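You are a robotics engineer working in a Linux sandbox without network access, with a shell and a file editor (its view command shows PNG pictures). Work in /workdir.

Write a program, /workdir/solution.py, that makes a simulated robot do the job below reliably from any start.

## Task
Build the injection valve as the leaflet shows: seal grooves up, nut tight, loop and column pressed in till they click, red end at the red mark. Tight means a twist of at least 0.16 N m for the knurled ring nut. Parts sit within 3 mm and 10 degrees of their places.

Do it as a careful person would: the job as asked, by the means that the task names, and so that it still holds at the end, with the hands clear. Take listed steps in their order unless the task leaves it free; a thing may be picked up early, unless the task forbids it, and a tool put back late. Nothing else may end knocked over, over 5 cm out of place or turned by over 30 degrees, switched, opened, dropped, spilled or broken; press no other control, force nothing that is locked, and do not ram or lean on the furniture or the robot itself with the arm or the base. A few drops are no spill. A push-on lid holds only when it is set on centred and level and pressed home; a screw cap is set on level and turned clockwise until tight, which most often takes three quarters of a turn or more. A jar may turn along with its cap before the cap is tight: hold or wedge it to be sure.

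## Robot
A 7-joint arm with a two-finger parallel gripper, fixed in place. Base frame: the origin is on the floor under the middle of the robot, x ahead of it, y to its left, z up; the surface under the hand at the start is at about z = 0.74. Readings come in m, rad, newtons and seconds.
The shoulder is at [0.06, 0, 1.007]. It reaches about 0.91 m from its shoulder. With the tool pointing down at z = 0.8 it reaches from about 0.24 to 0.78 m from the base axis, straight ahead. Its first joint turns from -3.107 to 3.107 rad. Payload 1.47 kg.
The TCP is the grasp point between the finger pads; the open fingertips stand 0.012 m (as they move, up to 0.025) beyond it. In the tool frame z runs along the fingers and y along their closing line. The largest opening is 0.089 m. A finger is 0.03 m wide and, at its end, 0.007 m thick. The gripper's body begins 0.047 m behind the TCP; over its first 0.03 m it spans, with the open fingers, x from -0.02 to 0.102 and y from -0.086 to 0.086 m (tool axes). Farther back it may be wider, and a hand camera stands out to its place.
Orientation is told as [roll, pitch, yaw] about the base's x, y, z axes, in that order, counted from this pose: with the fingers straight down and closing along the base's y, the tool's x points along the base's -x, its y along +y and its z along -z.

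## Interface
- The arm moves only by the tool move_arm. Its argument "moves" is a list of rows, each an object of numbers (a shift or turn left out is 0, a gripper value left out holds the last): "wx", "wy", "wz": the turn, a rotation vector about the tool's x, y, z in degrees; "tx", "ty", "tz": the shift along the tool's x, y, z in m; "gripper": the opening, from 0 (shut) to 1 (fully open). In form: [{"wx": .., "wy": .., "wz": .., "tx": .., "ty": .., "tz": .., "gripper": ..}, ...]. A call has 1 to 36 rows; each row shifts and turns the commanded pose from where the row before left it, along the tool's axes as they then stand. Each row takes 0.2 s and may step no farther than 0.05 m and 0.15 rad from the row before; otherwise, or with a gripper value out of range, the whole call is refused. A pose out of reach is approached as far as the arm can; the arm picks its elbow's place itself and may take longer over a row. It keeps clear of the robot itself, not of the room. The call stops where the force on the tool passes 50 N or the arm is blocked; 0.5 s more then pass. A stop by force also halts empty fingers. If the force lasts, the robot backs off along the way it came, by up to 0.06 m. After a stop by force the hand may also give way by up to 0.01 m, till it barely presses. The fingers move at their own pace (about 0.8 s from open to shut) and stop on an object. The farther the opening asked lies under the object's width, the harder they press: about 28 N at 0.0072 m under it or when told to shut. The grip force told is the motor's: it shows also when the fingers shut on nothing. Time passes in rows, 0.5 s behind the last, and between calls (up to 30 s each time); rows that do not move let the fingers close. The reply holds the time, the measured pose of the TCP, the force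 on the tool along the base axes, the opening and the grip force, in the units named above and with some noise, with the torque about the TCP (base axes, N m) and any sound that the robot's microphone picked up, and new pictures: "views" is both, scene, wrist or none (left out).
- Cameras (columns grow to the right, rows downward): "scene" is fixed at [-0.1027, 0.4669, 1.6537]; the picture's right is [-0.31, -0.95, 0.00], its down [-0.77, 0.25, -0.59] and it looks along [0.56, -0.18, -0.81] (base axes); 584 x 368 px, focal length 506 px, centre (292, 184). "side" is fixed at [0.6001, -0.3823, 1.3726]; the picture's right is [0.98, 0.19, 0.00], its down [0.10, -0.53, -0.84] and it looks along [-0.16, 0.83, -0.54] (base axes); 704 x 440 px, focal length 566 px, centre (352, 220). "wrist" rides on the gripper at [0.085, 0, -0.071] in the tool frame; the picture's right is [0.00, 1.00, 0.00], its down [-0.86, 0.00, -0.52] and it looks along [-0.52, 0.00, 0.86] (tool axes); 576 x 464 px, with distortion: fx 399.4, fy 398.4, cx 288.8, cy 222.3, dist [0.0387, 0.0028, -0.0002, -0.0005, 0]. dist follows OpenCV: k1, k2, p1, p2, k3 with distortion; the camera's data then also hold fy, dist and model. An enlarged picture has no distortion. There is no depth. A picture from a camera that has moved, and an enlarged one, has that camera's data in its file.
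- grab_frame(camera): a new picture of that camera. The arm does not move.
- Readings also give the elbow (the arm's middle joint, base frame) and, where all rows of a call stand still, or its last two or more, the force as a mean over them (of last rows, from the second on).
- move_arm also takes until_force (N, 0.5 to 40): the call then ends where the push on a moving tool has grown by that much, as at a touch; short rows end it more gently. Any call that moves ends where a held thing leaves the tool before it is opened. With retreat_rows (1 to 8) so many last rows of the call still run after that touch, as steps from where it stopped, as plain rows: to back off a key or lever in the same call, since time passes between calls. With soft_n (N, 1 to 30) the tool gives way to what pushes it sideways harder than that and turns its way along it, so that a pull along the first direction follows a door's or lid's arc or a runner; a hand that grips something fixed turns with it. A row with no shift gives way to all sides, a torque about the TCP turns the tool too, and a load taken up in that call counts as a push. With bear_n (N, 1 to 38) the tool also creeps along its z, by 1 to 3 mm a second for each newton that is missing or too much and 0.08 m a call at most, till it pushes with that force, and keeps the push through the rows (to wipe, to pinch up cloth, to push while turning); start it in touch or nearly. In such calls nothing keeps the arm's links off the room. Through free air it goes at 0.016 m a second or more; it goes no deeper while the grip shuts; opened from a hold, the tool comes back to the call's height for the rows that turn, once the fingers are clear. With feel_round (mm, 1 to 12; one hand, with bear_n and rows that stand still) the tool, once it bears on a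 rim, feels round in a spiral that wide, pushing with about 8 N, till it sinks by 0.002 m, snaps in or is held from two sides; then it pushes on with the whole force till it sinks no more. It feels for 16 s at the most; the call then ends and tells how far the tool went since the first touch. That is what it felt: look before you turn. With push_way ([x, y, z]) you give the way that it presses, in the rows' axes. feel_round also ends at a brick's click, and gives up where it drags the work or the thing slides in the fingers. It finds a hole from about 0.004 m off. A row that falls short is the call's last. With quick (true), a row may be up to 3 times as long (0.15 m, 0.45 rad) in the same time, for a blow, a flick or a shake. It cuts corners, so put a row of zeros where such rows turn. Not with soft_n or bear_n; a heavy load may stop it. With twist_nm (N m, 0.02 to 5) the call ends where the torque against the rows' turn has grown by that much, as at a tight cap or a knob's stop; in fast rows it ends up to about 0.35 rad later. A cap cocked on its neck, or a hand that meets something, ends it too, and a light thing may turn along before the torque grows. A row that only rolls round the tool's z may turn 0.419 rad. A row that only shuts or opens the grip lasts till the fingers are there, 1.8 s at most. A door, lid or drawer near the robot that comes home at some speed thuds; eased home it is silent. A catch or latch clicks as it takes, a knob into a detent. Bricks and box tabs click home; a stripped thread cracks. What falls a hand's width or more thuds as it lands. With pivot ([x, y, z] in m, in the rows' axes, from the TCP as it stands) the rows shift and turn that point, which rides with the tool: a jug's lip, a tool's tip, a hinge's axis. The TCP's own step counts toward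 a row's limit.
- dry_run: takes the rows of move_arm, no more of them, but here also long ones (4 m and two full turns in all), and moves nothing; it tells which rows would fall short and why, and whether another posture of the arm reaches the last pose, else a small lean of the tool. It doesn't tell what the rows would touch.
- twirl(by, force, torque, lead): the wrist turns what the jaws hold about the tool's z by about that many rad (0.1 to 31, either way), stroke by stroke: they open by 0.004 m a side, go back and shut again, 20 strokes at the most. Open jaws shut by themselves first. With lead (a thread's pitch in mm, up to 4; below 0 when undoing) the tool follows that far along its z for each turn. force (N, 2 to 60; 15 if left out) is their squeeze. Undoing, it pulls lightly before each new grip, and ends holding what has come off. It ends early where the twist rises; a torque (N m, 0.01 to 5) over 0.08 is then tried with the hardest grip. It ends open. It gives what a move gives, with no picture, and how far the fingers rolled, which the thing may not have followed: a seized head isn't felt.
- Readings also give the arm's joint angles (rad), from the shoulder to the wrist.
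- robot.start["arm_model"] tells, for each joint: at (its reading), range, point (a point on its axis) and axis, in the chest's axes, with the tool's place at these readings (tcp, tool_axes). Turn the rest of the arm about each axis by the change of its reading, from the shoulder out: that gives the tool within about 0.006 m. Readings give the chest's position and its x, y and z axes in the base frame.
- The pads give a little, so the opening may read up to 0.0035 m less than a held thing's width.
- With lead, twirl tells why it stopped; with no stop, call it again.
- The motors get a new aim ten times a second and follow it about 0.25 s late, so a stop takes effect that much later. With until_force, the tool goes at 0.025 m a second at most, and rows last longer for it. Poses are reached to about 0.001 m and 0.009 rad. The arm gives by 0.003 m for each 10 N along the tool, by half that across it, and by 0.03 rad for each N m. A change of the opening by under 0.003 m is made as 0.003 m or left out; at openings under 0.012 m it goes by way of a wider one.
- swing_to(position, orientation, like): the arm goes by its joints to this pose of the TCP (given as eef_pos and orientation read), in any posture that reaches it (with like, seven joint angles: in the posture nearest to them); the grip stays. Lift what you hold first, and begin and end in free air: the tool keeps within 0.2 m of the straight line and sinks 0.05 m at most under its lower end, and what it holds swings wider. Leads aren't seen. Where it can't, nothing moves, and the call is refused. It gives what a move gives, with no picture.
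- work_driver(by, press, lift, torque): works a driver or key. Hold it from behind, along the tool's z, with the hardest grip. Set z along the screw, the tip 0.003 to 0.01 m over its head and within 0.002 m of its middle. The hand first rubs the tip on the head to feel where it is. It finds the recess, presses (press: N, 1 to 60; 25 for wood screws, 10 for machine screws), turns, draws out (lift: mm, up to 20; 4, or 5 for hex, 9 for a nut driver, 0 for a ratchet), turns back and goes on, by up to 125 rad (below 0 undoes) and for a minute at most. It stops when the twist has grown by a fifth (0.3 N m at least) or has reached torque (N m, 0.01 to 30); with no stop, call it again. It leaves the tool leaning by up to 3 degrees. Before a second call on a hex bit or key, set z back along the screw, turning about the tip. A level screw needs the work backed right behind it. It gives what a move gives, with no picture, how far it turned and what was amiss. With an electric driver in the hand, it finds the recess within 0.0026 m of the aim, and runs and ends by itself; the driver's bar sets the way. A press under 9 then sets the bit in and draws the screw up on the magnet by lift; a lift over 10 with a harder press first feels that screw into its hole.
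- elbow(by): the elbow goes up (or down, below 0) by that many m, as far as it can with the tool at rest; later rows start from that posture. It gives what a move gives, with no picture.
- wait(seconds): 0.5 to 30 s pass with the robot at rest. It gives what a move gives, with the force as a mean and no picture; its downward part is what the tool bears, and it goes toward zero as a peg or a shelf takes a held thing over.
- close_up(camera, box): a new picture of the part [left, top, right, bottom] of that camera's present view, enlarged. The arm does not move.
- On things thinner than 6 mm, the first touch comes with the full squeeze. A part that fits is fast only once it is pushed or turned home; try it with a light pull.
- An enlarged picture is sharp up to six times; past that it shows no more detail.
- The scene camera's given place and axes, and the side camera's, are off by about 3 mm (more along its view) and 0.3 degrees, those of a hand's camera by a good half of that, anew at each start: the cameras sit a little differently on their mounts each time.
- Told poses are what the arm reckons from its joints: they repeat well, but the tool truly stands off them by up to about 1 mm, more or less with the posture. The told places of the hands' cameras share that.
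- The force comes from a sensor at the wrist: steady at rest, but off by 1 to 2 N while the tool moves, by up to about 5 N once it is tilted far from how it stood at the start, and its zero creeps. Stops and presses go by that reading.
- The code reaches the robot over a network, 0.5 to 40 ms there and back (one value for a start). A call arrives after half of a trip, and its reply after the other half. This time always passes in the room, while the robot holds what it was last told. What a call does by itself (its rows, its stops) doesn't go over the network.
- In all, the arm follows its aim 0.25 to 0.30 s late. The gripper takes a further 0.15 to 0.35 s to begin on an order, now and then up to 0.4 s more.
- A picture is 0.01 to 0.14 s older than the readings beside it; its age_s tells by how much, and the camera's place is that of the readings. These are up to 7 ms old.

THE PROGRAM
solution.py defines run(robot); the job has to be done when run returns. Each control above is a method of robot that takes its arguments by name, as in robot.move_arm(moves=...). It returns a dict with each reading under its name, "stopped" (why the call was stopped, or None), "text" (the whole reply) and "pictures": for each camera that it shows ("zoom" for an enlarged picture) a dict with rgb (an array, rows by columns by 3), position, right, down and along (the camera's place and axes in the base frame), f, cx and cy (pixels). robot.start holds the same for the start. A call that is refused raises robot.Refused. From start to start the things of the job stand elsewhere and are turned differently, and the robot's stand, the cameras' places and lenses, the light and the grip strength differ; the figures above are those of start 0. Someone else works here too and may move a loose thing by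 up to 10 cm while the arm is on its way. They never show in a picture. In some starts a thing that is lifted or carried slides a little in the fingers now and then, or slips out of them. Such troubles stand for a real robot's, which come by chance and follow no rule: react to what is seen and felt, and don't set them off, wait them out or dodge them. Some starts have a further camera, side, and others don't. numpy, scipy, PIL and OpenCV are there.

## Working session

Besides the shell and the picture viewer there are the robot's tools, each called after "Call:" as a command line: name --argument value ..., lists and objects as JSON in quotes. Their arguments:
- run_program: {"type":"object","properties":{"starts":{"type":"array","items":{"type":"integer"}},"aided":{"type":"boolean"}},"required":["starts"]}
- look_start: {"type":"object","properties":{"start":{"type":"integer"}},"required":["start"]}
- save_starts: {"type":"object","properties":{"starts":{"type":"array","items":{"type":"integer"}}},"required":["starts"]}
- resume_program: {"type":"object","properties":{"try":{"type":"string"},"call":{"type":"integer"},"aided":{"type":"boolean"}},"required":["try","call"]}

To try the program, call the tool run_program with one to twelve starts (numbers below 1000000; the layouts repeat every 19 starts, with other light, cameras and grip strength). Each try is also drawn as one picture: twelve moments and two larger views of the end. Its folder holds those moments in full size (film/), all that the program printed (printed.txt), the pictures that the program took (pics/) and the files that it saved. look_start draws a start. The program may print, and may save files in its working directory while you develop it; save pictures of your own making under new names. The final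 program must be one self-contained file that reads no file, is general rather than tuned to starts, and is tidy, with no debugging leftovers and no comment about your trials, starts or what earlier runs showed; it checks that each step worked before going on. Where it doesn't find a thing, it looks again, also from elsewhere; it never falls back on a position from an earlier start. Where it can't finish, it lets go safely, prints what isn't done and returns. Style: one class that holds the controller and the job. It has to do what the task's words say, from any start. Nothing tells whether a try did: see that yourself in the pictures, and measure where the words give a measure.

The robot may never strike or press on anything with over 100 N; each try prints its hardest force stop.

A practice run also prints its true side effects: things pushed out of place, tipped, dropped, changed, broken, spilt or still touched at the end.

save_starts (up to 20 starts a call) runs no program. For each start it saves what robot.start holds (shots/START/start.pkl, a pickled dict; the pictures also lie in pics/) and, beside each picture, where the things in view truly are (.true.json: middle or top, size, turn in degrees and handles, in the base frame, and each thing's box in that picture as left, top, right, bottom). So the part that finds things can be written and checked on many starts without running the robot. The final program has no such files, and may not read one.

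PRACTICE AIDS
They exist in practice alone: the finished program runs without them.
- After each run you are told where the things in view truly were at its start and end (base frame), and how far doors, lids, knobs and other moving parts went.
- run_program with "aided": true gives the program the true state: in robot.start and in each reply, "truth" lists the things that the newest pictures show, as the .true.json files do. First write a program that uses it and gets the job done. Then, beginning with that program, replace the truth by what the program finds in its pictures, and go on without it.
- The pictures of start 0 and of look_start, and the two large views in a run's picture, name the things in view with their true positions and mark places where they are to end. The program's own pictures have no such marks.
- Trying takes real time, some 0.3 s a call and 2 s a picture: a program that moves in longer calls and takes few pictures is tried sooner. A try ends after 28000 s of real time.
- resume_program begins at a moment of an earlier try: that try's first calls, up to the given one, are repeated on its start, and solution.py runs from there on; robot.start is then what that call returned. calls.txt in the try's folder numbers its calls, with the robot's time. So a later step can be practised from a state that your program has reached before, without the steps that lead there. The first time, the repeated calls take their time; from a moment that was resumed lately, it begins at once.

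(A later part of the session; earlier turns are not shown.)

View /workdir/m.png

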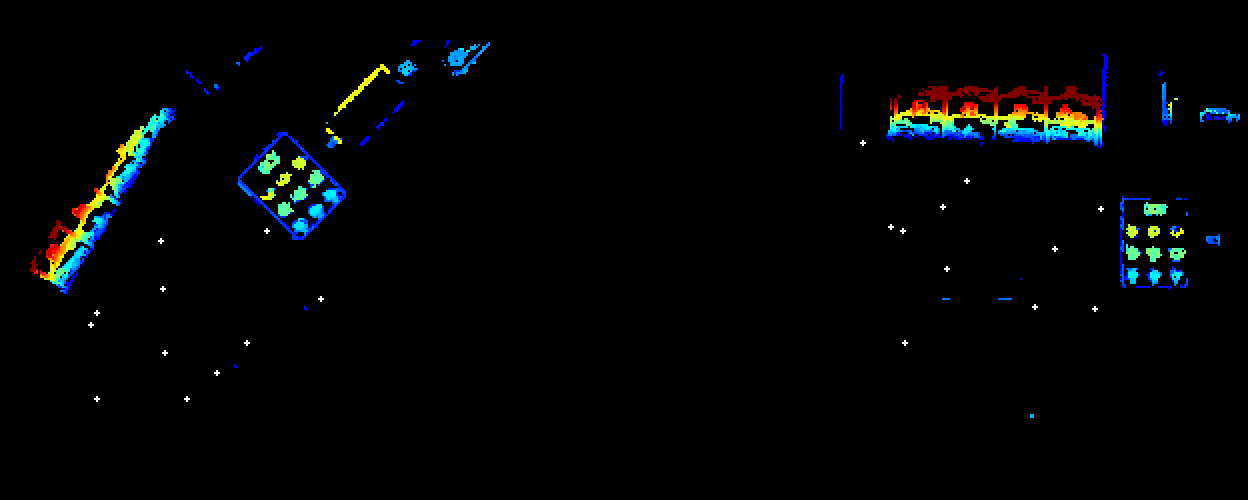

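```bash
cd /workdir && wc -l src/*.py && cat dev/build.sh && cat src/a_geometry.py src/b_models.py
```

```text
   63 src/a_geometry.py
  211 src/b_models.py
  247 src/c_fit.py
  192 src/d_find.py
   93 src/e_arm.py
  113 src/f_plan.py
  872 src/g_job.py
 1791 total
#!/bin/bash
cd /workdir; cat src/*.py "$@" > solution.py; python3 -m py_compile solution.py; rm -rf __pycache__
"""Build the injection valve.

Every thing is found in the hand camera's pictures by fitting a model of its edges, is
measured again in the fingers, is seated under force control and is checked by sight.
Lengths are in mm, angles in rad, poses are 4 x 4 matrices in the robot's base frame.
"""
import functools
import itertools

import cv2
import numpy as np
from scipy.optimize import least_squares
from scipy.spatial import cKDTree
from scipy.spatial.transform import Rotation

PI = np.pi
UP = np.array([0.0, 0.0, 1.0])
TABLE = 740.0


# ---------------------------------------------------------------- poses

def shift(x=0.0, y=0.0, z=0.0):
    pose = np.eye(4)
    pose[:3, 3] = x, y, z
    return pose


def turn(x=0.0, y=0.0, z=0.0):
    pose = np.eye(4)
    pose[:3, :3] = cv2.Rodrigues(np.array([x, y, z], float))[0]
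    return pose


def inverse(pose):
    return np.linalg.inv(pose)


def apply(pose, points):
    return np.asarray(points, float) @ pose[:3, :3].T + pose[:3, 3]


def rotation_of(pose):
    return Rotation.from_matrix(pose[:3, :3]).as_rotvec()


def angle_between(a, b):
    return np.arctan2(np.linalg.norm(np.cross(a, b)), np.dot(a, b))


def wrap(angle, period=2 * PI):
    return (angle + period / 2) % period - period / 2


def first(pair):
    return pair[0]


def swivel(pose, rotation, pivot):
    """The pose turned about a point by a rotation vector in the outer frame."""
    return shift(*pivot) @ turn(*rotation) @ shift(*-np.asarray(pivot)) @ pose


# ---------------------------------------------------------------- the things
# An edge is a row of point and tangent.  A shape is a cylinder along y (z, radius, y0, y1),
# an upright cylinder (x, y, radius, z0, z1) or a box (x0, x1, y0, y1, z0, z1).

def circle(radius, z, x=0.0, y=0.0, count=48, start=0.0, span=2 * PI):
    a = start + (np.arange(count) + 0.5) * span / count
    return np.c_[x + radius * np.cos(a), y + radius * np.sin(a), z + 0 * a,
                 -np.sin(a), np.cos(a), 0 * a]


def line(a, b, count=5):
    a, b = np.array(a, float), np.array(b, float)
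    along = (np.arange(count)[:, None] + 0.8) / (count + 0.6)
    return np.c_[a + along * (b - a), np.tile((b - a) / np.linalg.norm(b - a), (count, 1))]


def polygon(corners, z, count=5):
    return np.vstack([line((*corners[i - 1], z), (*corners[i], z), count)
                      for i in range(len(corners))])


def rectangle(x0, x1, y0, y1, z, count=5):
    return polygon([(x0, y0), (x1, y0), (x1, y1), (x0, y1)], z, count)


def posts(corners, z0, z1, count=5):
    return np.vstack([line((*c, z0), (*c, z1), count) for c in corners])


def within(shapes, points, grow=0.0):
    x, y, z = points[..., 0], points[..., 1], points[..., 2]
    inside = np.zeros(x.shape, bool)
    for s in shapes:
        level = (z > s[-2] - grow) & (z < s[-1] + grow)
        if len(s) == 4:
            inside |= within([(0, *s)], points[..., [0, 2, 1]], grow)
        elif len(s) == 5:
            inside |= level & ((x - s[0]) ** 2 + (y - s[1]) ** 2 < (s[2] + grow) ** 2)
        else:
            inside |= (level & (x > s[0] - grow) & (x < s[1] + grow)
                       & (y > s[2] - grow) & (y < s[3] + grow))
    return inside


def fills(thing, points, grow=0.0):
    """Which of the points lie in the thing's matter."""
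    return within(thing["solid"], points, grow) & ~within(thing["cut"], points, -grow)


def skin(shapes, pitch=2.5):
    """Points all over the surface of the shapes."""
    def spaced(a, b):
        return np.linspace(a, b, int(np.ceil((b - a) / pitch)) + 1)

    points = []
    for s in shapes:
        if len(s) == 4:
            points.append(skin([(0, *s)], pitch)[:, [0, 2, 1]])
        elif len(s) == 5:
            rings = [(s[2], z) for z in spaced(s[3], s[4])]
            rings += [(r, z) for r in spaced(0, s[2])[:-1] for z in s[3:]]
            points += [circle(r, z, s[0], s[1], int(2 * PI * r / pitch) + 2)[:, :3]
                       for r, z in rings]
        else:
            for face in range(3):
                axes = [s[2 * i:2 * i + 2] if i == face else spaced(*s[2 * i:2 * i + 2])
                        for i in range(3)]
                points.append(np.stack(np.meshgrid(*axes), -1).reshape(-1, 3))
    return np.vstack(points)


def model(solid, edges=(), marks=(), walls=(), cut=(), rough=0.0):
    """`marks` are the edges that tell how the thing is turned about its own z;
    `walls` are the cylinders whose outlines are seen; `rough` is how ragged its edges are."""
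    edges, marks = (np.vstack([np.zeros((0, 6)), *e]) for e in (edges, marks))
    points = skin(solid)
    low, high = points.min(0), points.max(0)
    return dict(solid=solid, cut=cut, walls=walls, marks=marks, skin=points,
                edges=edges[~within(cut, edges[:, :3], -0.15)], middle=(low + high) / 2,
                radius=np.linalg.norm(points - (low + high) / 2, axis=1).max(), rough=rough)


BOTH = (1, -1)
NOTCHES = [(-2.03, 2.03, 17.1, 30, -1, 40), (-2.03, 2.03, -30, -17.1, -1, 40)]
HEXAGON = [(8.08 * np.cos(a), 8.08 * np.sin(a)) for a in (np.arange(6) + 0.5) * PI / 3]


def notch_edges(top):
    edges = []
    for s in BOTH:
        corners = [(-2.03, s * 21.4), (-2.03, s * 17.1), (2.03, s * 17.1), (2.03, s * 21.4)]
        edges += [line((*a, z), (*b, z), 4) for a, b in zip(corners, corners[1:]) for z in (0, top)]
        edges.append(posts(corners[::3], 0, top))
    return edges


def base_model():
    """The valve's base, from the foot of the valve body's axis; x runs towards the clips."""
    dowels = [(0, s * 19, 1.5, 72.5, 103.4) for s in BOTH]
    edges = [circle(21.15, 72.45), circle(22, 72.2), circle(8.8, 72.45, count=24),
             circle(8.3, 77.6, count=24), circle(7.53, 77.6, count=24),
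             circle(6.55, 76.6, count=24), circle(15.45, 45, 100, 24, 32),
             circle(15.45, 58.2, 100, 24, 32), circle(11.55, 57, 100, 24, 32),
             rectangle(45.2, 57.3, -36.8, -15.2, 45, 8)]
    edges += [circle(1.5, 103.4, 0, s * 19, 8) for s in BOTH]
    solid = [(-39, 139, -49, 49, 0, 44.9), (0, 0, 22, 45, 72.2), (0, 0, 8.8, 72, 77.2),
             (100, 24, 15.45, 45, 58.2), (-58, 158, -12, 12, 0, 6)] + dowels
    for x in (80.1, 104.1):
        x0, x1 = x - 3.87, x + 3.87
        edges += [rectangle(x0, x1, -34.3, -17.7, 45, 4),
                  posts(itertools.product((x0, x1), (-34.3, -17.7)), 45, 58, 4)]
        edges += [line((side, -31.5, 51.6), (side, -20.5, 51.6), 4) for side in (x0, x1)]
        solid.append((x0, x1, -34.3, -17.7, 45, 51.6))
        for y0, y1 in ((-34.3, -31.5), (-20.5, -17.7)):
            edges.append(rectangle(x0, x1, y0, y1, 58, 2))
            solid.append((x0, x1, y0, y1, 45, 58))
    walls = [(0, s * 19, 1.5, z, z + 15) for s in BOTH for z in (73, 88)]
    return model(solid, edges, walls=walls + [(100, 24, 15.45, 45, 58)],
                 cut=[(0, 0, 6.55, 50, 90), (100, 24, 11.55, 45, 90)])


def loop_model():
    fittings = [(s * 10, 0, 4.95, 7, 20) for s in BOTH]
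    pins = [(s * 10, 0, 2.5, 0, 7) for s in BOTH]
    edges = [circle(4.95, z, s * 10, 0, 20) for s in BOTH for z in (7, 20)]
    edges += [rectangle(-5.6, 5.6, -4.3, 4.3, z) for z in (55.2, 61.5)]
    edges.append(posts(itertools.product((-5.6, 5.6), (-4.3, 4.3)), 55.2, 61.5, 3))
    edges += [circle(radius, y, 0, 42.5, 32)[:, [0, 2, 1, 3, 5, 4]]
              for radius in (15.25, 16.75) for y in (-2.7, 2.7)]
    return model(fittings + pins + [(-5.6, 5.6, -4.3, 4.3, 55.2, 61.5), (42.5, 16.75, -2.7, 2.7)],
                 marks=edges, walls=fittings + pins, cut=[(42.5, 15.25, -5, 5)], rough=0.08)


MODELS = dict(
    base=base_model(),
    stand=model([(-57.5, 57.5, -25, 25, 0, 24)],
                [rectangle(-57.5, 57.5, -25, 25, z, 16) for z in (0, 24)]),
    bearing=model(
        [(0, 0, 14.5, 0.5, 7.5), (0, 0, 14, 0, 8)],
        [circle(r, z, count=40) for r, z in ((14, 8), (14.5, 7.5), (10.15, 8), (9.15, 7),
                                             (9.15, 1), (14.5, 0.5))],
        walls=[(0, 0, 14.5, 1, 7)], cut=[(0, 0, 9.15, -1, 9)]),
    rotor=model(
        [(0, 0, 14.5, 22.2, 31.65), (0, 0, 14.15, 22, 32), (0, 0, 6.2, 10, 22),
         (-2, 2, -5.5, 5.5, 0, 10)] + [(s * 9.5, 0, 1.75, 32, 37) for s in BOTH],
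        [circle(14.15, 32), circle(14.5, 31.65), circle(14.5, 22.2), circle(6.2, 10, count=20)],
        [circle(1.75, z, s * 9.5, 0, 14) for s in BOTH for z in (32, 37)]
        + [posts(itertools.product((-1.9, 1.9), (-5.4, 5.4)), 0.5, 8, 3)],
        [(0, 0, 14.5, 22.2, 31.6), (0, 0, 6.2, 10, 22)]
        + [(s * 9.5, 0, 1.75, 32, 37) for s in BOTH]),
    seal=model(
        [(0, 0, 14.5, 0, 8)], [circle(14.5, 8, count=64), circle(14.5, 0)],
        [circle(2.13, z, s * 9.5, 0, 18) for s in BOTH for z in (0, 8)],
        [(0, 0, 14.5, 0, 8)]),
    ring=model(
        [(0, 0, 21.45, 0, 26)],
        [circle(r, z, count=56) for r in (21.45, 15.2) for z in (0, 26)], notch_edges(26),
        [(0, 0, 21.45, 0, 26)], [(0, 0, 15.2, -1, 40)] + NOTCHES),
    stator=model(
        [(0, 0, 21.5, 0, 7), (0, 0, 16.47, 0, 22)],
        [circle(21.5, 0), circle(21.5, 7), circle(16.47, 7), circle(16.47, 22, count=64)],
        [circle(2.95, 22, s * 10, 0, 20) for s in BOTH]
        + [circle(2.95, 22, 0, s * 10, 8) for s in BOTH] + notch_edges(7),
        [(0, 0, 21.5, 0, 7), (0, 0, 16.47, 7, 22)], NOTCHES),
    nut=model(
        [(0, 0, 27.6, 0, 50)],
        [circle(27.6, 49.9, count=97), circle(27.6, 0, count=97), circle(17.2, 49.9, count=67),
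         circle(22.5, 0, count=67)],
        walls=[(0, 0, 27.8, 0, 50)], cut=[(0, 0, 17.2, -1, 60), (0, 0, 22.5, -1, 45)], rough=0.2),
    loop=loop_model(),
    column=model(
        [(0, 0, 5, -30, 30), (0, 0, 7.5, 22.35, 35.65), (0, 0, 7.5, -35.65, -22.35)],
        marks=[polygon(HEXAGON, s * z, 3) for s in BOTH for z in (22.35, 35.65)]
        + [posts(HEXAGON, s * 22.35, s * 35.65, 4) for s in BOTH],
        walls=[(0, 0, 5, z, z + 15) for z in (-22.5, -7.5, 7.5)]),
    vial=model(
        [(0, 0, 11, 0, 33), (0, 0, 8.5, 33, 47), (0, 0, 7.5, 33, 48)],
        [circle(11, 1), circle(11, 33), circle(8.5, 36.1), circle(8.5, 47, count=32),
         circle(7.5, 48, count=32), circle(3.9, 48, count=24)],
        walls=[(0, 0, 11, 1, 17), (0, 0, 11, 17, 33), (0, 0, 8.5, 36, 47)]),
)

FULL_OPENING = 88.9


def fingertip(opening):
    """How far the fingertips stand beyond the TCP; they swing on 55 mm links."""
    return np.sqrt(55.0 ** 2 - (opening / 2 - 9) ** 2) - 30.0


def hand_boxes(opening, shut_to=None):
    """The hand in the tool frame, with the room its fingers sweep in closing."""
    inner = (opening if shut_to is None else shut_to) / 2
    half, tip = opening / 2, max(fingertip(opening), fingertip(2 * inner))
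    back = fingertip(opening)
    boxes = [(-26, 33, -54, 54, -80, -47), (-42, 42, -58, 58, -290, -78),
             (-61, -30, -21, 21, -124, -79), (67, 113, -24, 24, -104, -61),
             (30, 80, -10, 10, -133, -85)]
    for width, y0, y1, z0, z1 in ((15.8, inner, half + 7.3, back - 10, tip),
                                  (15.8, inner, half + 14, back - 42, tip - 9),
                                  (14, inner + 2, half + 24, -60, tip - 40),
                                  (7, inner + 10, half + 37, -70, tip - 54),
                                  (7, inner + 10, half + 50, -85, tip - 61)):
        boxes += [(-width, width, y0, y1, z0, z1), (-width, width, -y1, -y0, z0, z1)]
    return boxes


def hand_model(opening):
    return dict(solid=hand_boxes(opening)[5:], cut=(), middle=np.zeros(3), radius=120)
```

```bash
cd /workdir && cat src/c_fit.py src/d_find.py
```

```text
# ---------------------------------------------------------------- fitting models to pictures

DIRECTIONS = 8
RAY_STEPS = np.cumsum(np.linspace(0.4, 2.4, 64))


def told_camera(picture):
    axes = Rotation.from_matrix(np.c_[picture["right"], picture["down"], picture["along"]])
    return shift(*1000 * np.asarray(picture["position"])) @ turn(*axes.as_rotvec())


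def view_of(picture, mount=np.eye(4)):
    """A picture without distortion, with its camera corrected by `mount`."""
    rgb, f = np.ascontiguousarray(picture["rgb"]), picture["f"]
    centre = np.array([picture["cx"], picture["cy"]], float)
    if picture.get("dist") is not None:
        lens = np.array([[f, 0, centre[0] - 0.5], [0, picture.get("fy", f), centre[1] - 0.5],
                         [0, 0, 1]])
        plain = lens.copy()
        plain[1, 1] = f
        rgb = cv2.undistort(rgb, lens, np.asarray(picture["dist"], float), None, plain)
    told = told_camera(picture)
    return dict(rgb=rgb, f=f, centre=centre, told=told, camera=told @ mount,
                size=np.array(rgb.shape[1::-1]),
                tone=cv2.GaussianBlur(np.sqrt(rgb.astype(np.float32) / 255), (0, 0), 0.8))


def project(view, points):
    """Pixels of the points, and the mm that a pixel covers there."""
    local = (points - view["camera"][:3, 3]) @ view["camera"][:3, :3]
    scale = np.maximum(local[..., 2:], 1.0) / view["f"]
    return local[..., :2] / scale + view["centre"], scale[..., 0]


def cast(view, pixels, heights):
    """Where the rays through the pixels meet level planes."""
    rays = (pixels - view["centre"]) / view["f"] @ view["camera"][:3, :2].T + view["camera"][:3, 2]
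    eye = view["camera"][:3, 3]
    return eye + rays * ((heights - eye[2]) / np.minimum(rays[..., 2], -1e-3))[..., None]


def in_picture(view, pixels, border=3):
    return ((pixels > border) & (pixels < view["size"] - border)).all(-1)


def hidden(points, eye, things):
    """Which of the points lie behind any of the (model, pose) things, seen from the eye."""
    rays = eye - points
    rays /= np.linalg.norm(rays, axis=1)[:, None]
    blocked = np.zeros(len(points), bool)
    for thing, pose in things:
        offset = apply(pose, thing["middle"]) - points
        ahead = (offset * rays).sum(1)
        half = np.sqrt(np.maximum(thing["radius"] ** 2 - (offset ** 2).sum(1) + ahead ** 2, 0))
        near = np.flatnonzero(~blocked & (half > 0) & (ahead + half > 0))
        if len(near):
            steps = np.maximum(ahead - half, 0)[near, None] + RAY_STEPS * max(
                1.0, thing["radius"] / 60)
            local = (apply(inverse(pose), points[near])[:, None].astype(np.float32)
                     + ((rays[near] @ pose[:3, :3])[:, None] * steps[..., None]).astype(np.float32))
            blocked[near] = fills(thing, local, -0.1).any(1)
    return blocked


def outline(thing, pose, view, others=(), only_marks=False):
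    """The edges that the view shows of a thing: points, pixels, normals and mm per pixel."""
    eye = view["camera"][:3, 3]
    edges = [thing["marks"]]
    if not only_marks:
        edges.append(thing["edges"])
        ex, ey, _ = apply(inverse(pose), eye)
        for x, y, radius, z0, z1 in thing["walls"]:
            facing = np.arctan2(ey - y, ex - x)
            aside = np.arccos(min(radius / max(np.hypot(ex - x, ey - y), 1e-6), 1))
            edges.append(posts([(x + radius * np.cos(a), y + radius * np.sin(a))
                                for a in (facing - aside, facing + aside)], z0, z1,
                               int(np.clip((z1 - z0) / 1.5, 3, 12))))
    edges = np.vstack(edges)
    points = apply(pose, edges[:, :3])
    pixels, scale = project(view, points)
    tangents = (project(view, points + 0.1 * edges[:, 3:] @ pose[:3, :3].T)[0] - pixels)
    length = np.linalg.norm(tangents, axis=1)
    seen = in_picture(view, pixels) & (length * scale > 0.025)
    seen[seen] = ~hidden(points[seen], eye, [(thing, pose), *others])
    normals = tangents[seen][:, ::-1] * [-1, 1] / length[seen, None]
    return points[seen], pixels[seen], normals, scale[seen]


def edge_distances(view):
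    """For each of several directions, every pixel's distance to an edge running that way."""
    if "distances" not in view:
        gx, gy = (cv2.Sobel(view["tone"], -1, *order, scale=1 / 8) for order in ((1, 0), (0, 1)))
        xx, xy, yy = ((a * b).sum(2) for a, b in ((gx, gx), (gx, gy), (gy, gy)))
        way = 0.5 * np.arctan2(2 * xy, xx - yy)
        strength = np.sqrt(0.5 * (xx + yy + np.hypot(xx - yy, 2 * xy)))
        view["floor"] = floor = max(0.006, 2.6 * float(np.median(strength)))
        dx, dy = ((strength * f(way) * 2e4).astype(np.int16) for f in (np.cos, np.sin))
        found = cv2.Canny(dx, dy, floor * 2e4, floor * 4e4, L2gradient=True) > 0
        view["distances"] = np.stack([cv2.distanceTransform(
            (~(found & (abs(wrap(way - k * PI / DIRECTIONS, PI)) < 0.36))).astype(np.uint8),
            cv2.DIST_L2, 3) for k in range(DIRECTIONS)])
    return view["distances"]


def edge_match(view, pixels, normals, blur):
    """From 0 to 1 for each pixel: how near it is to an edge that runs its way."""
    way = np.round(np.arctan2(normals[..., 1], normals[..., 0]) * DIRECTIONS / PI).astype(int)
    at = np.clip(pixels.astype(np.int32), 0, view["size"] - 1)
    distance = edge_distances(view)[way % DIRECTIONS, at[..., 1], at[..., 0]]
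    return 1 / (1 + (distance / blur) ** 2)


def sweep(thing, pose, view, reach, axes=np.eye(3)[:2], others=(), blur=0.45):
    """Slide the thing along two axes to where its edges match best: (score, pose)."""
    points, pixels, normals, scale = outline(thing, pose, view, others)
    if len(points) < 15:
        return 0.0, pose
    pick = slice(None, None, 1 + len(points) // 200)
    points, pixels, normals, scale = points[pick], pixels[pick], normals[pick], scale[pick]
    rates = np.stack([project(view, points + axis)[0] - pixels for axis in axes])
    best, pitch = np.zeros(2), max(1.5 * blur, reach / 16)
    for span, step in ((reach, pitch), (pitch, pitch / 3)):
        ticks = np.arange(-round(span / step), round(span / step) + 1) * step
        moves = best + np.stack(np.meshgrid(ticks, ticks), -1).reshape(-1, 2)
        scores = edge_match(view, pixels + np.tensordot(moves, rates, 1), normals,
                            np.maximum(max(0.7 * step, blur) / scale, 1.0)).mean(1)
        best = moves[scores.argmax()]
    return scores.max(), shift(*best @ axes) @ pose


def tumble(thing, pose, view, others):
    """Tip the thing this way and that for as long as its edges match better."""
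    for step, blur in ((0.16, 1.0), (0.08, 0.6), (0.04, 0.4)):
        score, pose = sweep(thing, pose, view, 4, others=others, blur=blur)
        for _ in range(4):
            middle = apply(pose, thing["middle"])
            best = max((sweep(thing, swivel(pose, s * step * axis, middle), view, 3,
                              others=others, blur=blur)
                        for axis in pose[:3, :3].T for s in BOTH), key=first)
            if best[0] <= score:
                break
            score, pose = best
    return score, pose


def spin(thing, pose, view, angles, others=()):
    """Turn the thing about its own axis to where its marks match best."""
    def score(angle):
        _, pixels, normals, scale = outline(thing, pose @ turn(z=angle), view, others, True)
        return (edge_match(view, pixels, normals, np.maximum(0.4 / scale, 1)) - 0.3).sum()

    return pose @ turn(z=max(angles, key=score))


def edge_offsets(view, pixels, normals, scale, reach):
    """Along each normal: the offsets (mm) and strengths of the picture's clearest edges."""
    edge_distances(view)
    steps = np.arange(-(int(reach / np.median(scale)) + 4), int(reach / np.median(scale)) + 5.0)
    across = pixels[:, None] + steps[:, None] * normals[:, None] - 0.5
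    tangents = (normals[:, ::-1] * [1, -1])[:, None]
    profile = sum(cv2.remap(view["tone"], (across + k * tangents).astype(np.float32), None,
                            cv2.INTER_LINEAR, borderMode=cv2.BORDER_REPLICATE)
                  for k in (-1.5, 0, 1.5)) / 3
    slope = np.linalg.norm(profile[:, 2:] - profile[:, :-2], axis=2) / 2
    before, here, after = slope[:, :-2], slope[:, 1:-1], slope[:, 2:]
    peaks = np.where((here >= before) & (here > after) & (here > view["floor"]), here, 0)
    offsets = steps[2:-2] + 0.5 * (before - after) / np.minimum(before - 2 * here + after, -1e-9)
    order = np.argsort(-peaks, axis=1)[:, :5]
    peaks = np.take_along_axis(peaks, order, 1)
    offsets = np.take_along_axis(offsets, order, 1) * scale[:, None]
    return np.where(peaks > 0, offsets, 99.0), np.minimum(peaks / (3 * view["floor"]), 1)


def polish(thing, pose, views, doubt, axes=np.eye(3), others=(), rough=0.0):
    """Refine a pose that is nearly right, from many small trial offsets.

    `doubt` tells how far it may be off: three shifts along and three turns about the columns
    of `axes`.  Gives the pose, the share of its edges that were found, and those edges.
    """
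    doubt = np.maximum(np.asarray(doubt, float), 1e-6)
    moved, share, matches = np.zeros(6), 0.0, []
    random = np.random.default_rng(0)
    for reach, starts in ((2.2, 40), (1.2, 24), (0.6, 1)):
        pivot = apply(pose, thing["middle"])
        sights = [outline(thing, pose, view, others) for view in views]
        sights = [(view, *sight) for view, sight in zip(views, sights) if len(sight[0])]
        if sum(len(sight[1]) for sight in sights) < 15:
            return pose, 0.0, []
        rates, offsets, strengths = [], [], []
        for view, points, pixels, normals, scale in sights:
            motions = [*axes.T, *(np.cross(axis, points - pivot) / 30 for axis in axes.T)]
            rates.append(np.stack([((project(view, points + 0.1 * m)[0] - pixels) * normals).sum(1)
                                   * scale * 10 for m in motions], 1) * [1, 1, 1, 30, 30, 30])
            found = edge_offsets(view, pixels, normals, scale, reach + rough)
            offsets.append(found[0])
            strengths.append(found[1])
        rates, offsets, strengths = np.vstack(rates) * doubt, np.vstack(offsets), np.vstack(strengths)
        fine = np.maximum(0.08 + rough, 0.45 * np.concatenate([sight[4] for sight in sights]))
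        # Trial offsets are drawn so that they move the outline about equally in all ways.
        spread = np.linalg.inv(rates.T @ rates / len(rates) / (reach / 7) ** 2 + np.eye(6))
        trials = random.standard_normal((starts, 6)) @ np.linalg.cholesky(spread).T
        trials[0] = 0
        for width in (3, 3, 2, 2, 1.5, 1, 1, 1):
            errors = offsets - (trials @ rates.T)[..., None]
            fits = strengths / (1 + (errors / (width * fine[:, None])) ** 2)
            nearest = fits.argmax(2)[..., None]
            errors, fits = (np.take_along_axis(a, nearest, 2)[..., 0] for a in (errors, fits))
            weights = fits ** 2 / (width * fine) ** 2 / 4
            normal = (rates.T * weights[:, None]) @ rates + np.eye(6)
            pull = (weights * errors) @ rates - trials - moved
            trials = trials + np.linalg.solve(normal, pull[..., None])[..., 0]
        best = (fits.sum(1) / 4 - ((trials + moved) ** 2).sum(1)).argmax()
        moved += trials[best]
        step = trials[best] * doubt
        good = abs(errors[best]) < 2 * fine
        share, matches, at = good.mean(), [], 0
        for view, points, pixels, normals, scale in sights:
            rows = slice(at, at + len(points))
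            at += len(points)
            hit = np.take_along_axis(offsets[rows], nearest[best, rows], 1) / scale[:, None]
            keep = good[rows]
            matches.append((view, apply(inverse(pose), points[keep]),
                            (pixels + hit * normals)[keep], normals[keep]))
        pose = shift(*axes @ step[:3]) @ swivel(pose, axes @ step[3:], pivot)
    return pose, share, matches


def calibrate(pose, sights):
    """The hand camera's mounting error and a fixed thing's pose, from its edges as matched
    from several stations.  Each station may be a little off as well."""
    def unpack(x):
        return shift(*x[:3]) @ turn(*x[3:6]), shift(*x[6:9]) @ pose @ turn(z=x[9])

    def errors(x):
        mount, thing = unpack(x)
        out = [x[:3] / 2.0, x[3:6] / 0.004, [(thing[2, 3] - TABLE) / 0.5]]
        for slack, matches in zip(x[10:].reshape(-1, 6), sights):
            out += [slack[:3] / 0.25, slack[3:] / 0.0006]
            for view, points, pixels, normals in matches:
                camera = view["told"] @ mount @ shift(*slack[:3]) @ turn(*slack[3:])
                seen, scale = project(dict(view, camera=camera), apply(thing, points))
                out.append(((seen - pixels) * normals).sum(1) * scale / 0.3)
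        return np.concatenate(out)

    return unpack(least_squares(errors, np.zeros(10 + 6 * len(sights)), x_scale="jac").x)


# ---------------------------------------------------------------- spotting things by colour

# For each thing, patches that it bears: colour, middle, least and most area in mm^2.
KEYS = dict(
    base=[("red", (51.2, -26, 45), 130, 480)],
    stand=[("yellow", (26, 0, 78), 40, 330)],
    bearing=[("yellow", (0, 0, 5), 150, 900), ("pale", (0, 0, 5), 150, 900)],
    rotor=[("dot", (9.5, 0, 35), 3, 60), ("busy", (0, 0, 22), 250, 2600)],
    seal=[("orange", (0, 0, 5), 150, 1100)],
    ring=[("blue", (0, 0, 15), 400, 2600)],
    stator=[("dot", (10, 0, 22), 3, 60), ("busy", (0, 0, 10), 400, 3200)],
    nut=[("black", (0, 0, 50), 250, 1500), ("dark", (0, 0, 25), 1500, 6000)],
    loop=[("yellow", (0, 0, 58), 30, 330)],
    column=[("red", (0, 0, -29), 100, 480)],
    vial=[("pink", (0, 0, 48), 12, 130), ("brown", (0, 0, 17), 150, 1200)])


def colour_masks(view):
    if "masks" not in view:
        smooth = cv2.GaussianBlur(view["rgb"].astype(np.float32) / 255, (0, 0), 0.6)
        hue, richness, light = cv2.split(cv2.cvtColor(smooth, cv2.COLOR_RGB2HSV))
        around = cv2.morphologyEx(light, cv2.MORPH_CLOSE, np.ones((9, 9)))
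        level, hue = np.median(light), wrap(hue, 360)
        slope = np.hypot(*(abs(cv2.Sobel(view["tone"], -1, *order, scale=1 / 8)).max(2)
                           for order in ((1, 0), (0, 1))))
        view["masks"] = dict(
            red=(abs(hue + 2) < 14) & (richness > 0.48) & (light > 0.55 * level),
            orange=(abs(hue - 24) < 12) & (richness > 0.33) & (light > 0.5 * level),
            yellow=(abs(hue - 50) < 18) & (richness > 0.36) & (light > 0.3 * level),
            pale=(abs(hue - 55) < 25) & (richness > 0.14),
            pink=(abs(hue - 3) < 20) & (richness > 0.16) & (light > 0.7 * level),
            blue=(abs(hue + 143) < 20) & (richness > 0.42),
            brown=(abs(hue - 8) < 28) & (richness > 0.3) & (light < 0.75 * level),
            black=light < 0.16 * level, dark=light < 0.55 * level,
            busy=cv2.morphologyEx((slope > 0.016).astype(np.uint8), cv2.MORPH_CLOSE,
                                  np.ones((9, 9))) > 0,
            dot=(light < 0.72 * around) & (around > 0.55 * level) & (richness < 0.35))
    return view["masks"]


def patches(view, colour, least, most, covered):
    """The middles of the patches of a colour that have about such an area."""
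    mask = (colour_masks(view)[colour] & ~covered).astype(np.uint8)
    _, _, stats, middles = cv2.connectedComponentsWithStats(mask)
    found = []
    for (_, _, width, tall, area), middle in zip(stats[1:], middles[1:] + 0.5):
        scale = project(view, cast(view, middle, TABLE + 30))[1]
        if least < area * scale ** 2 < most and max(width, tall) * scale < 2.2 * most ** 0.5:
            found.append(middle)
    return found


def wheel(thing, pose, view, pivot, angles, blur):
    """Turn the thing about the upright through a pivot to where its edges match best."""
    points, _, normals, scale = outline(thing, pose, view)
    if len(points) < 15:
        return pose
    pixels = np.stack([project(view, apply(swivel(np.eye(4), a * UP, pivot), points))[0]
                       for a in angles])
    turned = (normals @ [1, 1j]) * np.exp(-1j * np.asarray(angles))[:, None]
    scores = edge_match(view, pixels, np.stack([turned.real, turned.imag], -1), blur / scale)
    scores = (scores * in_picture(view, pixels)).sum(1)
    return swivel(pose, angles[scores.argmax()] * UP, pivot)


@functools.lru_cache(None)
def resting(name, lie):
    """The thing on the plane z = 0, lying with its axis at a tilt and rolled about that axis."""
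    pose = turn(y=lie[0]) @ turn(z=PI / 2 + lie[1])
    return shift(z=-apply(pose, MODELS[name]["skin"])[:, 2].min()) @ pose


def levelled(name, pose):
    """The nearest pose in which a part lies as it does on a level top."""
    axis = pose[:3, 1 if name == "loop" else 2]
    tilt, hinge = angle_between(axis, UP), np.cross(UP, axis)
    usual = min((0, FLAT, PI, *PARTS[name]["tilts"]), key=lambda usual: abs(usual - tilt))
    pose = swivel(pose, (usual - tilt) * hinge / max(np.linalg.norm(hinge), 1e-9),
                  apply(pose, MODELS[name]["middle"]))
    height = apply(pose, MODELS[name]["skin"])[:, 2].min() - TABLE
    return shift(z=-height) @ pose if height < 5 else pose


def guesses(name, lie, view, key, point, blur=0.45):
    """(score, pose) for the ways in which the thing can lie like that with one of its
    keys at the point.  A small patch tells the key's place closely, a large one roughly."""
    thing, rest = MODELS[name], resting(name, lie)
    pose = shift(*point - apply(rest, key[1])) @ rest
    if key[3] < 500:
        pose = wheel(thing, pose, view, point, np.arange(0, 2 * PI, 0.05), 2.0)
        return [sweep(thing, pose, view, 4, blur=blur)]
    return [sweep(thing, swivel(pose, angle * UP, point), view, 10, blur=blur)
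            for angle in np.linspace(0, 2 * PI, 1 + int(20 * abs(np.sin(lie[0]))), endpoint=False)]


def distinct(found, least):
    """The poses among (score, pose) that score enough, the best first, without near doubles."""
    kept = []
    for score, pose in sorted(found, key=first, reverse=True):
        if score < least:
            break
        ends = apply(pose, [[0, 0, 0], [0, 0, 30]])
        if all(abs(ends - before).max() > 8 for before in kept):
            kept.append(ends)
            yield pose


def flattened(view, other, height):
    """The other view's tones as this view would show them, if all were flat at that height."""
    corners = np.array([[0, 0], [1, 0], [1, 1], [0, 1]]) * view["size"]
    there = project(other, cast(view, corners, height))[0]
    warp = cv2.getPerspectiveTransform(*((p - 0.5).astype(np.float32) for p in (there, corners)))
    return cv2.warpPerspective(other["tone"], warp, tuple(view["size"].tolist()))


def unchanged(view, before):
    """The pixels that look as they did in an earlier view from about the same place."""
    old = flattened(view, before, TABLE)
    low, high = (f(old, np.ones((3, 3))) for f in (cv2.erode, cv2.dilate))
    changed = (np.maximum(low - view["tone"], view["tone"] - high).max(2) > 0.045).astype(np.uint8)
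    changed = cv2.morphologyEx(changed, cv2.MORPH_OPEN, np.ones((2, 2)))
    return cv2.dilate(changed, np.ones((11, 11))) == 0


def grooved(view, pose):
    """Whether the face of a seal that is uppermost in this pose shows the dark grooves."""
    rings = np.stack([circle(radius, 8)[:, :3] for radius in np.arange(3.5, 7, 0.25)])
    pixels = project(view, apply(pose, rings))[0]
    red = cv2.remap(view["tone"], (pixels - 0.5).astype(np.float32), None, cv2.INTER_LINEAR)[..., 0]
    return (red.min(0) < 0.85 * np.percentile(red, 80)).mean() > 0.2


def knurl_agrees(view, pose):
    """Whether the lines on the side of a nut run along the axis that it has in this pose."""
    side = dict(MODELS["nut"], marks=posts(circle(27.6, 0)[:, :2], 10, 40))
    _, pixels, normals, scale = outline(side, pose, view, only_marks=True)
    along, across = (edge_match(view, pixels, ways, 1.5 / scale).sum()
                     for ways in (normals, normals[:, ::-1] * [1, -1]))
    return along >= across


def facing(name, view, pose):
    """The pose, turned end for end if the seal's grooves or the column's red end ask for it."""
    if name == "seal" and abs(pose[2, 2]) > 0.7:
        pose = pose if pose[2, 2] > 0 else pose @ turned_over(8)
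        return pose if grooved(view, pose) else pose @ turned_over(8)
    if name == "column":
        pixels = project(view, apply(pose, [[0, 0, -29], [0, 0, 29]]))[0]
        if in_picture(view, pixels).all():
            redness = [view["tone"][v, u] @ [1, -1, 0] for u, v in pixels.astype(int)]
            return pose if redness[0] > redness[1] - 0.1 else pose @ turned_over(0)
    return pose


def shadow_of(view, things, grow):
    """The pixels that the (model, pose) things cover, with a rim of so many pixels."""
    mask = np.zeros(view["rgb"].shape[:2], np.uint8)
    for thing, pose in things:
        for shape in thing["solid"]:
            pixels = project(view, apply(pose, skin([shape], 12)))[0]
            cv2.fillConvexPoly(mask, cv2.convexHull(np.clip(pixels, -4e3, 4e3).astype(np.int32)), 1)
    return cv2.dilate(mask, np.ones((2 * grow + 1,) * 2, np.uint8)) > 0


def relief(view, others, blind):
    """The points on a view's edges, each at the height for which the other views agree with it."""
    def unlikeness(other, depth):
        change = view["tone"] - flattened(view, other, eye[2] - depth)
        return cv2.blur(abs(change - cv2.blur(change, (9, 9))).sum(2), (7, 7))[v, u]

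    eye, nearness = view["camera"][:3, 3], np.linspace(1 / 1400, 1 / 220, 140)
    blind[:20] = blind[-20:] = blind[:, :24] = blind[:, -24:] = True
    v, u = np.nonzero((edge_distances(view).min(0) == 0) & ~blind)
    costs = np.array([sum(unlikeness(other, 1 / near) for other in others) for near in nearness])
    steps, best = np.arange(len(nearness)), costs[1:-1].argmin(0) + 1
    before, least, after = (costs[best + k, np.arange(len(u))] for k in (-1, 0, 1))
    sure = np.where(abs(steps[:, None] - best) < 4, np.inf, costs).min(0) > 1.35 * least + 0.01
    best = best + (before - after) / (2 * np.maximum(before, after) - 2 * least + 1e-9)
    return cast(view, np.c_[u, v] + 0.5, eye[2] - 1 / np.interp(best, steps, nearness))[sure]


def pillars(points):
    """Points that fill the room under those of the points that stand up from the table."""
    points = points[points[:, 2] > TABLE + 12]
    points = points[cKDTree(points).query_ball_point(points, 5, return_length=True) > 4]
    points = points[np.argsort(-points[:, 2])]
    tops = points[np.unique(points[:, :2] // 4, axis=0, return_index=True)[1]]
    points = np.vstack([tops - drop * UP for drop in range(0, 300, 18)])
    return points[points[:, 2] > TABLE]
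```

```bash
cd /workdir && cat src/e_arm.py src/f_plan.py
```

```text
# ---------------------------------------------------------------- the arm

LEVEL_TOOL = np.diag([-1.0, 1.0, -1.0, 1.0])
CAMERA = np.array([85.0, 0.0, -71.0])
CAMERA_SLANT = np.radians(31.2)
WRIST, REACH, BENT_ELBOW = (0, 0, -247), 725, 0.66


def tool_pose(reading):
    pose = shift(*1000 * np.asarray(reading["eef_pos"]))
    pose[:3, :3] = Rotation.from_euler("xyz", reading["orientation"]).as_matrix()
    return pose @ LEVEL_TOOL


def arm_of(start):
    told, chest = start["arm_model"], np.eye(4)
    chest[:3, :3] = np.transpose(start["chest axes"])
    chest[:3, 3] = 1000 * np.asarray(start["chest position"])
    axes = np.asarray(told["axis"]) @ chest[:3, :3].T
    return dict(at=np.array(start["joint angles"]), range=np.array(told["range"]),
                points=apply(chest, 1000 * np.asarray(told["point"])), tool=tool_pose(start),
                axes=axes / np.linalg.norm(axes, axis=1)[:, None])


def forward(arm, joints):
    """The tool's pose at these joint angles, and its Jacobian."""
    rotation, origin, points, axes = np.eye(3), np.zeros(3), [], []
    for point, axis, angle in zip(arm["points"], arm["axes"], joints - arm["at"]):
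        points.append(rotation @ point + origin)
        axes.append(rotation @ axis)
        rotation = rotation @ cv2.Rodrigues(axis * angle)[0]
        origin = points[-1] - rotation @ point
    pose = shift(*origin)
    pose[:3, :3] = rotation
    pose = pose @ arm["tool"]
    return pose, np.vstack([np.cross(axes, pose[:3, 3] - points).T, np.transpose(axes)])


def posture(arm, pose, spare=0.05):
    """Joint angles that reach the pose with the elbow up and room to spare, or None."""
    shoulder = arm["points"][1]
    if np.linalg.norm(apply(pose, WRIST) - shoulder) > REACH:
        return None
    joints = np.array([np.arctan2(*(pose[:3, 3] - shoulder)[1::-1]), 0.4, 0, 1.4, 0, 1.34, 0])
    across = forward(arm, joints)[0][:3, :3].T @ pose[:3, 0]
    joints[6] = np.arctan2(across[1], across[0])
    weights = np.repeat([0.001, 0.3], 3)
    for _ in range(20):
        reached, jacobian = forward(arm, joints)
        error = weights * np.r_[pose[:3, 3] - reached[:3, 3], rotation_of(pose @ inverse(reached))]
        if np.linalg.norm(error) < 3e-4:
            joints[6] = wrap(joints[6])
            inside = (joints > arm["range"][:, 0] + spare) & (joints < arm["range"][:, 1] - spare)
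            return joints if inside.all() and joints[3] > BENT_ELBOW + spare else None
        jacobian = jacobian * weights[:, None] * [1, 1, 0, 1, 1, 1, 1]
        step = jacobian.T @ np.linalg.solve(jacobian @ jacobian.T + 1e-4 * np.eye(6), error)
        joints += step * min(1, 0.4 / abs(step).max())
        joints[3] = max(joints[3], 0.5)
    return None


def between(start, end, pitch, angle=0.135, roll=None):
    """Poses from the start (left out) to the end.  With `roll`, the tool gets there by
    turning about that far round its own z, even if the other way round is shorter."""
    axis = np.cross(start[:3, 2], end[:3, 2])
    lean = axis * angle_between(start[:3, 2], end[:3, 2]) / max(np.linalg.norm(axis), 1e-12)
    across = (turn(*lean) @ start)[:3, :3].T @ end[:3, 0]
    twist = np.arctan2(across[1], across[0])
    if roll is not None:
        twist = roll + wrap(twist - roll)
    way = end[:3, 3] - start[:3, 3]
    count = 1 + int(max(np.linalg.norm(way) / pitch, np.hypot(np.linalg.norm(lean), twist) / angle))
    return [shift(*k * way) @ swivel(start, k * lean, start[:3, 3]) @ turn(z=k * twist)
            for k in np.arange(1, count + 1) / count]


def rows_through(start, poses):
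    rows = []
    for before, pose in zip([start, *poses], poses):
        step = inverse(before) @ pose
        numbers = np.r_[step[:3, 3] / 1000, np.degrees(rotation_of(step))]
        rows.append(dict(zip(("tx", "ty", "tz", "wx", "wy", "wz"), numbers.tolist())))
    return rows


def station(point, distance, bearing, elevation):
    """The tool pose whose camera looks at a point from that bearing, so steeply down."""
    pose = turn(z=bearing + PI) @ turn(y=elevation + CAMERA_SLANT - PI / 2) @ LEVEL_TOOL
    eye = point + distance * np.r_[np.cos(elevation) * np.array([np.cos(bearing), np.sin(bearing)]),
                                   np.sin(elevation)]
    return shift(*eye) @ pose @ shift(*-CAMERA)


# ---------------------------------------------------------------- the job's parts and their grips

HALVES = (0, PI)
FLAT, TURNED_OVER = PI / 2, PI
THIN = [(4.5, 2.8), (6, 2), (2, 2)]


def part(label, seat, entry, mate, grips, tilts, turns=None, short=0.0, rights=0.0):
    """seat: its place on the base.  entry: how far above that it first meets anything.
    mate: the thing that takes it.  grips: (place along its axis, how far the fingertips pass
    that).  tilts: the ways it can lie on a table, the usual one first.  turns: the turns about
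    its axis that fit (None: any).  short: how far above the seat the fingers leave it.
    rights: the lean from which it safely rights itself."""
    return dict(label=label, seat=seat, entry=entry, mate=mate, grips=grips, tilts=tilts,
                turns=turns, short=short, rights=rights)


PARTS = dict(
    bearing=part("thrust bearing", shift(z=72.7), 5, "base", THIN, (0, FLAT), rights=0.8),
    rotor=part("rotor shaft", shift(z=58.7), 19, "base", [(27, 3.7), (28.5, 2)],
               (0, FLAT, 1.15, 2.8), HALVES),
    seal=part("rotor seal", shift(z=90.7), 5, "rotor", THIN, (0, FLAT), HALVES, rights=0.8),
    ring=part("stator ring", shift(z=72.7), 31, "base", [(15, 7), (21, 4)], (0, FLAT), HALVES,
              rights=0.5),
    stator=part("stator", shift(z=98.7), 5, "base", [(15, 6), (18, 4), (4, 2.5)],
                (0, 1.89, TURNED_OVER), HALVES, rights=0.7),
    nut=part("ring nut", shift(z=61.7), 59, "stator", [(36, 10), (43, 6), (14, 10)],
             (0, FLAT, TURNED_OVER), short=5.8, rights=0.35),
    loop=part("sample loop", shift(z=113.7), 7, "stator", [(42.5, 8), (42.5, 2), (16.5, 3)],
              (FLAT, 0), HALVES),
    column=part("trap column", shift(92, -26, 56.7) @ turn(y=FLAT), 7, "base",
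                [(29, 3.5), (-29, 3.5), (0, 3.5)], (FLAT,), short=5.5),
    vial=part("waste vial", shift(100, 24, 45), 13, "base", [(25, 7), (42, 5), (10, 7)],
              (0, FLAT, TURNED_OVER), rights=0.2))
REVERSIBLE = dict(bearing=8, ring=26)
FLAT_RINGS = ("bearing", "seal", "ring")
LOOP_IN_STAND, COIL = shift(26, 0, 17), (0, 0, 42.5)
CLICKING = dict(loop=61.5, column=5)
THREAD_PITCH, TIGHT = 2.0, 0.24


def turned_over(height):
    return shift(z=height) @ turn(x=PI)


def squared(held):
    """The turn about a held part's axis that puts the fingers' closing line along y."""
    return turn(z=np.arctan2(held[1, 0], held[1, 1]))


def twins(name, pose, held):
    """The poses of a held part that are as good as this one."""
    if PARTS[name]["turns"] is None:
        turns = HALVES if name == "column" else np.arange(12) * PI / 6
        poses = [pose @ turn(z=a) @ squared(held) for a in turns]
    else:
        poses = [pose @ turn(z=a) for a in PARTS[name]["turns"]]
    if name in REVERSIBLE:
        poses += [p @ turned_over(REVERSIBLE[name]) for p in poses]
    return poses


def grips_of(name, pose):
    """(cost, pose of the part in the tool frame, width) for grips that come down on the part
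    in this pose, the most natural ones first."""
    points, axis = MODELS[name]["skin"], pose[:3, 2]
    if abs(axis[2]) > 0.7 or name == "loop":
        angles = np.arange(0, 2 * PI, PI / 2 if name == "loop" else PI / 12)
        closings = [pose[:3, :3] @ [-np.sin(a), np.cos(a), 0] for a in angles]
        closings = [closing for closing in closings if abs(closing[2]) < 0.8]
    else:
        level = np.cross(UP, axis) / np.linalg.norm(np.cross(UP, axis))
        closings = [apply(turn(*roll * axis), s * level) for roll in (0, 0.35, -0.35) for s in BOTH]
    choices = itertools.product(closings, np.arange(-64, 65, 8), enumerate(PARTS[name]["grips"]),
                                (0, 4, -4, 9, -9, 12, -12, 13.5, -13.5))
    for cost, closing, tilt, (height, depth), aside in sorted(
            ((abs(tilt) / 12 + rank + abs(aside) / 6 + 9 * abs(closing[2]), closing, tilt, grip, aside)
             for closing, tilt, (rank, grip), aside in choices), key=first):
        across = closing @ pose[:3, :3]
        width = 2 * (points[abs(points[:, 2] - height) < 1.5] @ across).max()
        down = closing * closing[2] - UP
        down /= np.linalg.norm(down)
        tool = shift(*apply(pose, [0, 0, height]))
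        tool[:3, :3] = np.c_[np.cross(closing, down), closing, down]
        tool = tool @ turn(y=np.radians(tilt)) @ shift(aside, 0, depth - fingertip(width))
        held = inverse(tool) @ pose
        x, y, z = apply(held, points).T
        touched = (abs(x) < 15) & (z < fingertip(width)) & (abs(y) > width / 2 - 0.25)
        if touched.any() and abs(y[touched]).max() < width / 2 + 0.6 and z.min() > -44 \
                and (name != "loop" or width > 20 or width > 8 and np.ptp(x[touched]) > 9):
            yield cost, held, width


@functools.lru_cache(8)
def box_corners(boxes):
    return np.array([c for b in boxes for c in itertools.product(b[:2], b[2:4], b[4:])])


def box_gap(boxes, points):
    """The least distance from the points to the hand's boxes, below 0 inside one."""
    points = points[(abs(points - [20, 0, -110]) < [120, 125, 205]).all(1)].astype(np.float32)
    if not len(points):
        return 99.0
    x, y, z = (np.maximum(low[:, None] - values, values - high[:, None]) for values, (low, high)
               in zip(points.T, np.array(boxes, np.float32).T.reshape(3, 2, -1)))
    return float(np.maximum(np.maximum(x, y), z).min())


def cramped(gap):
    """The cost of having only so much room."""
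    return np.inf if gap < 1.2 else max(0.0, 6 - gap) ** 2 / 6
```

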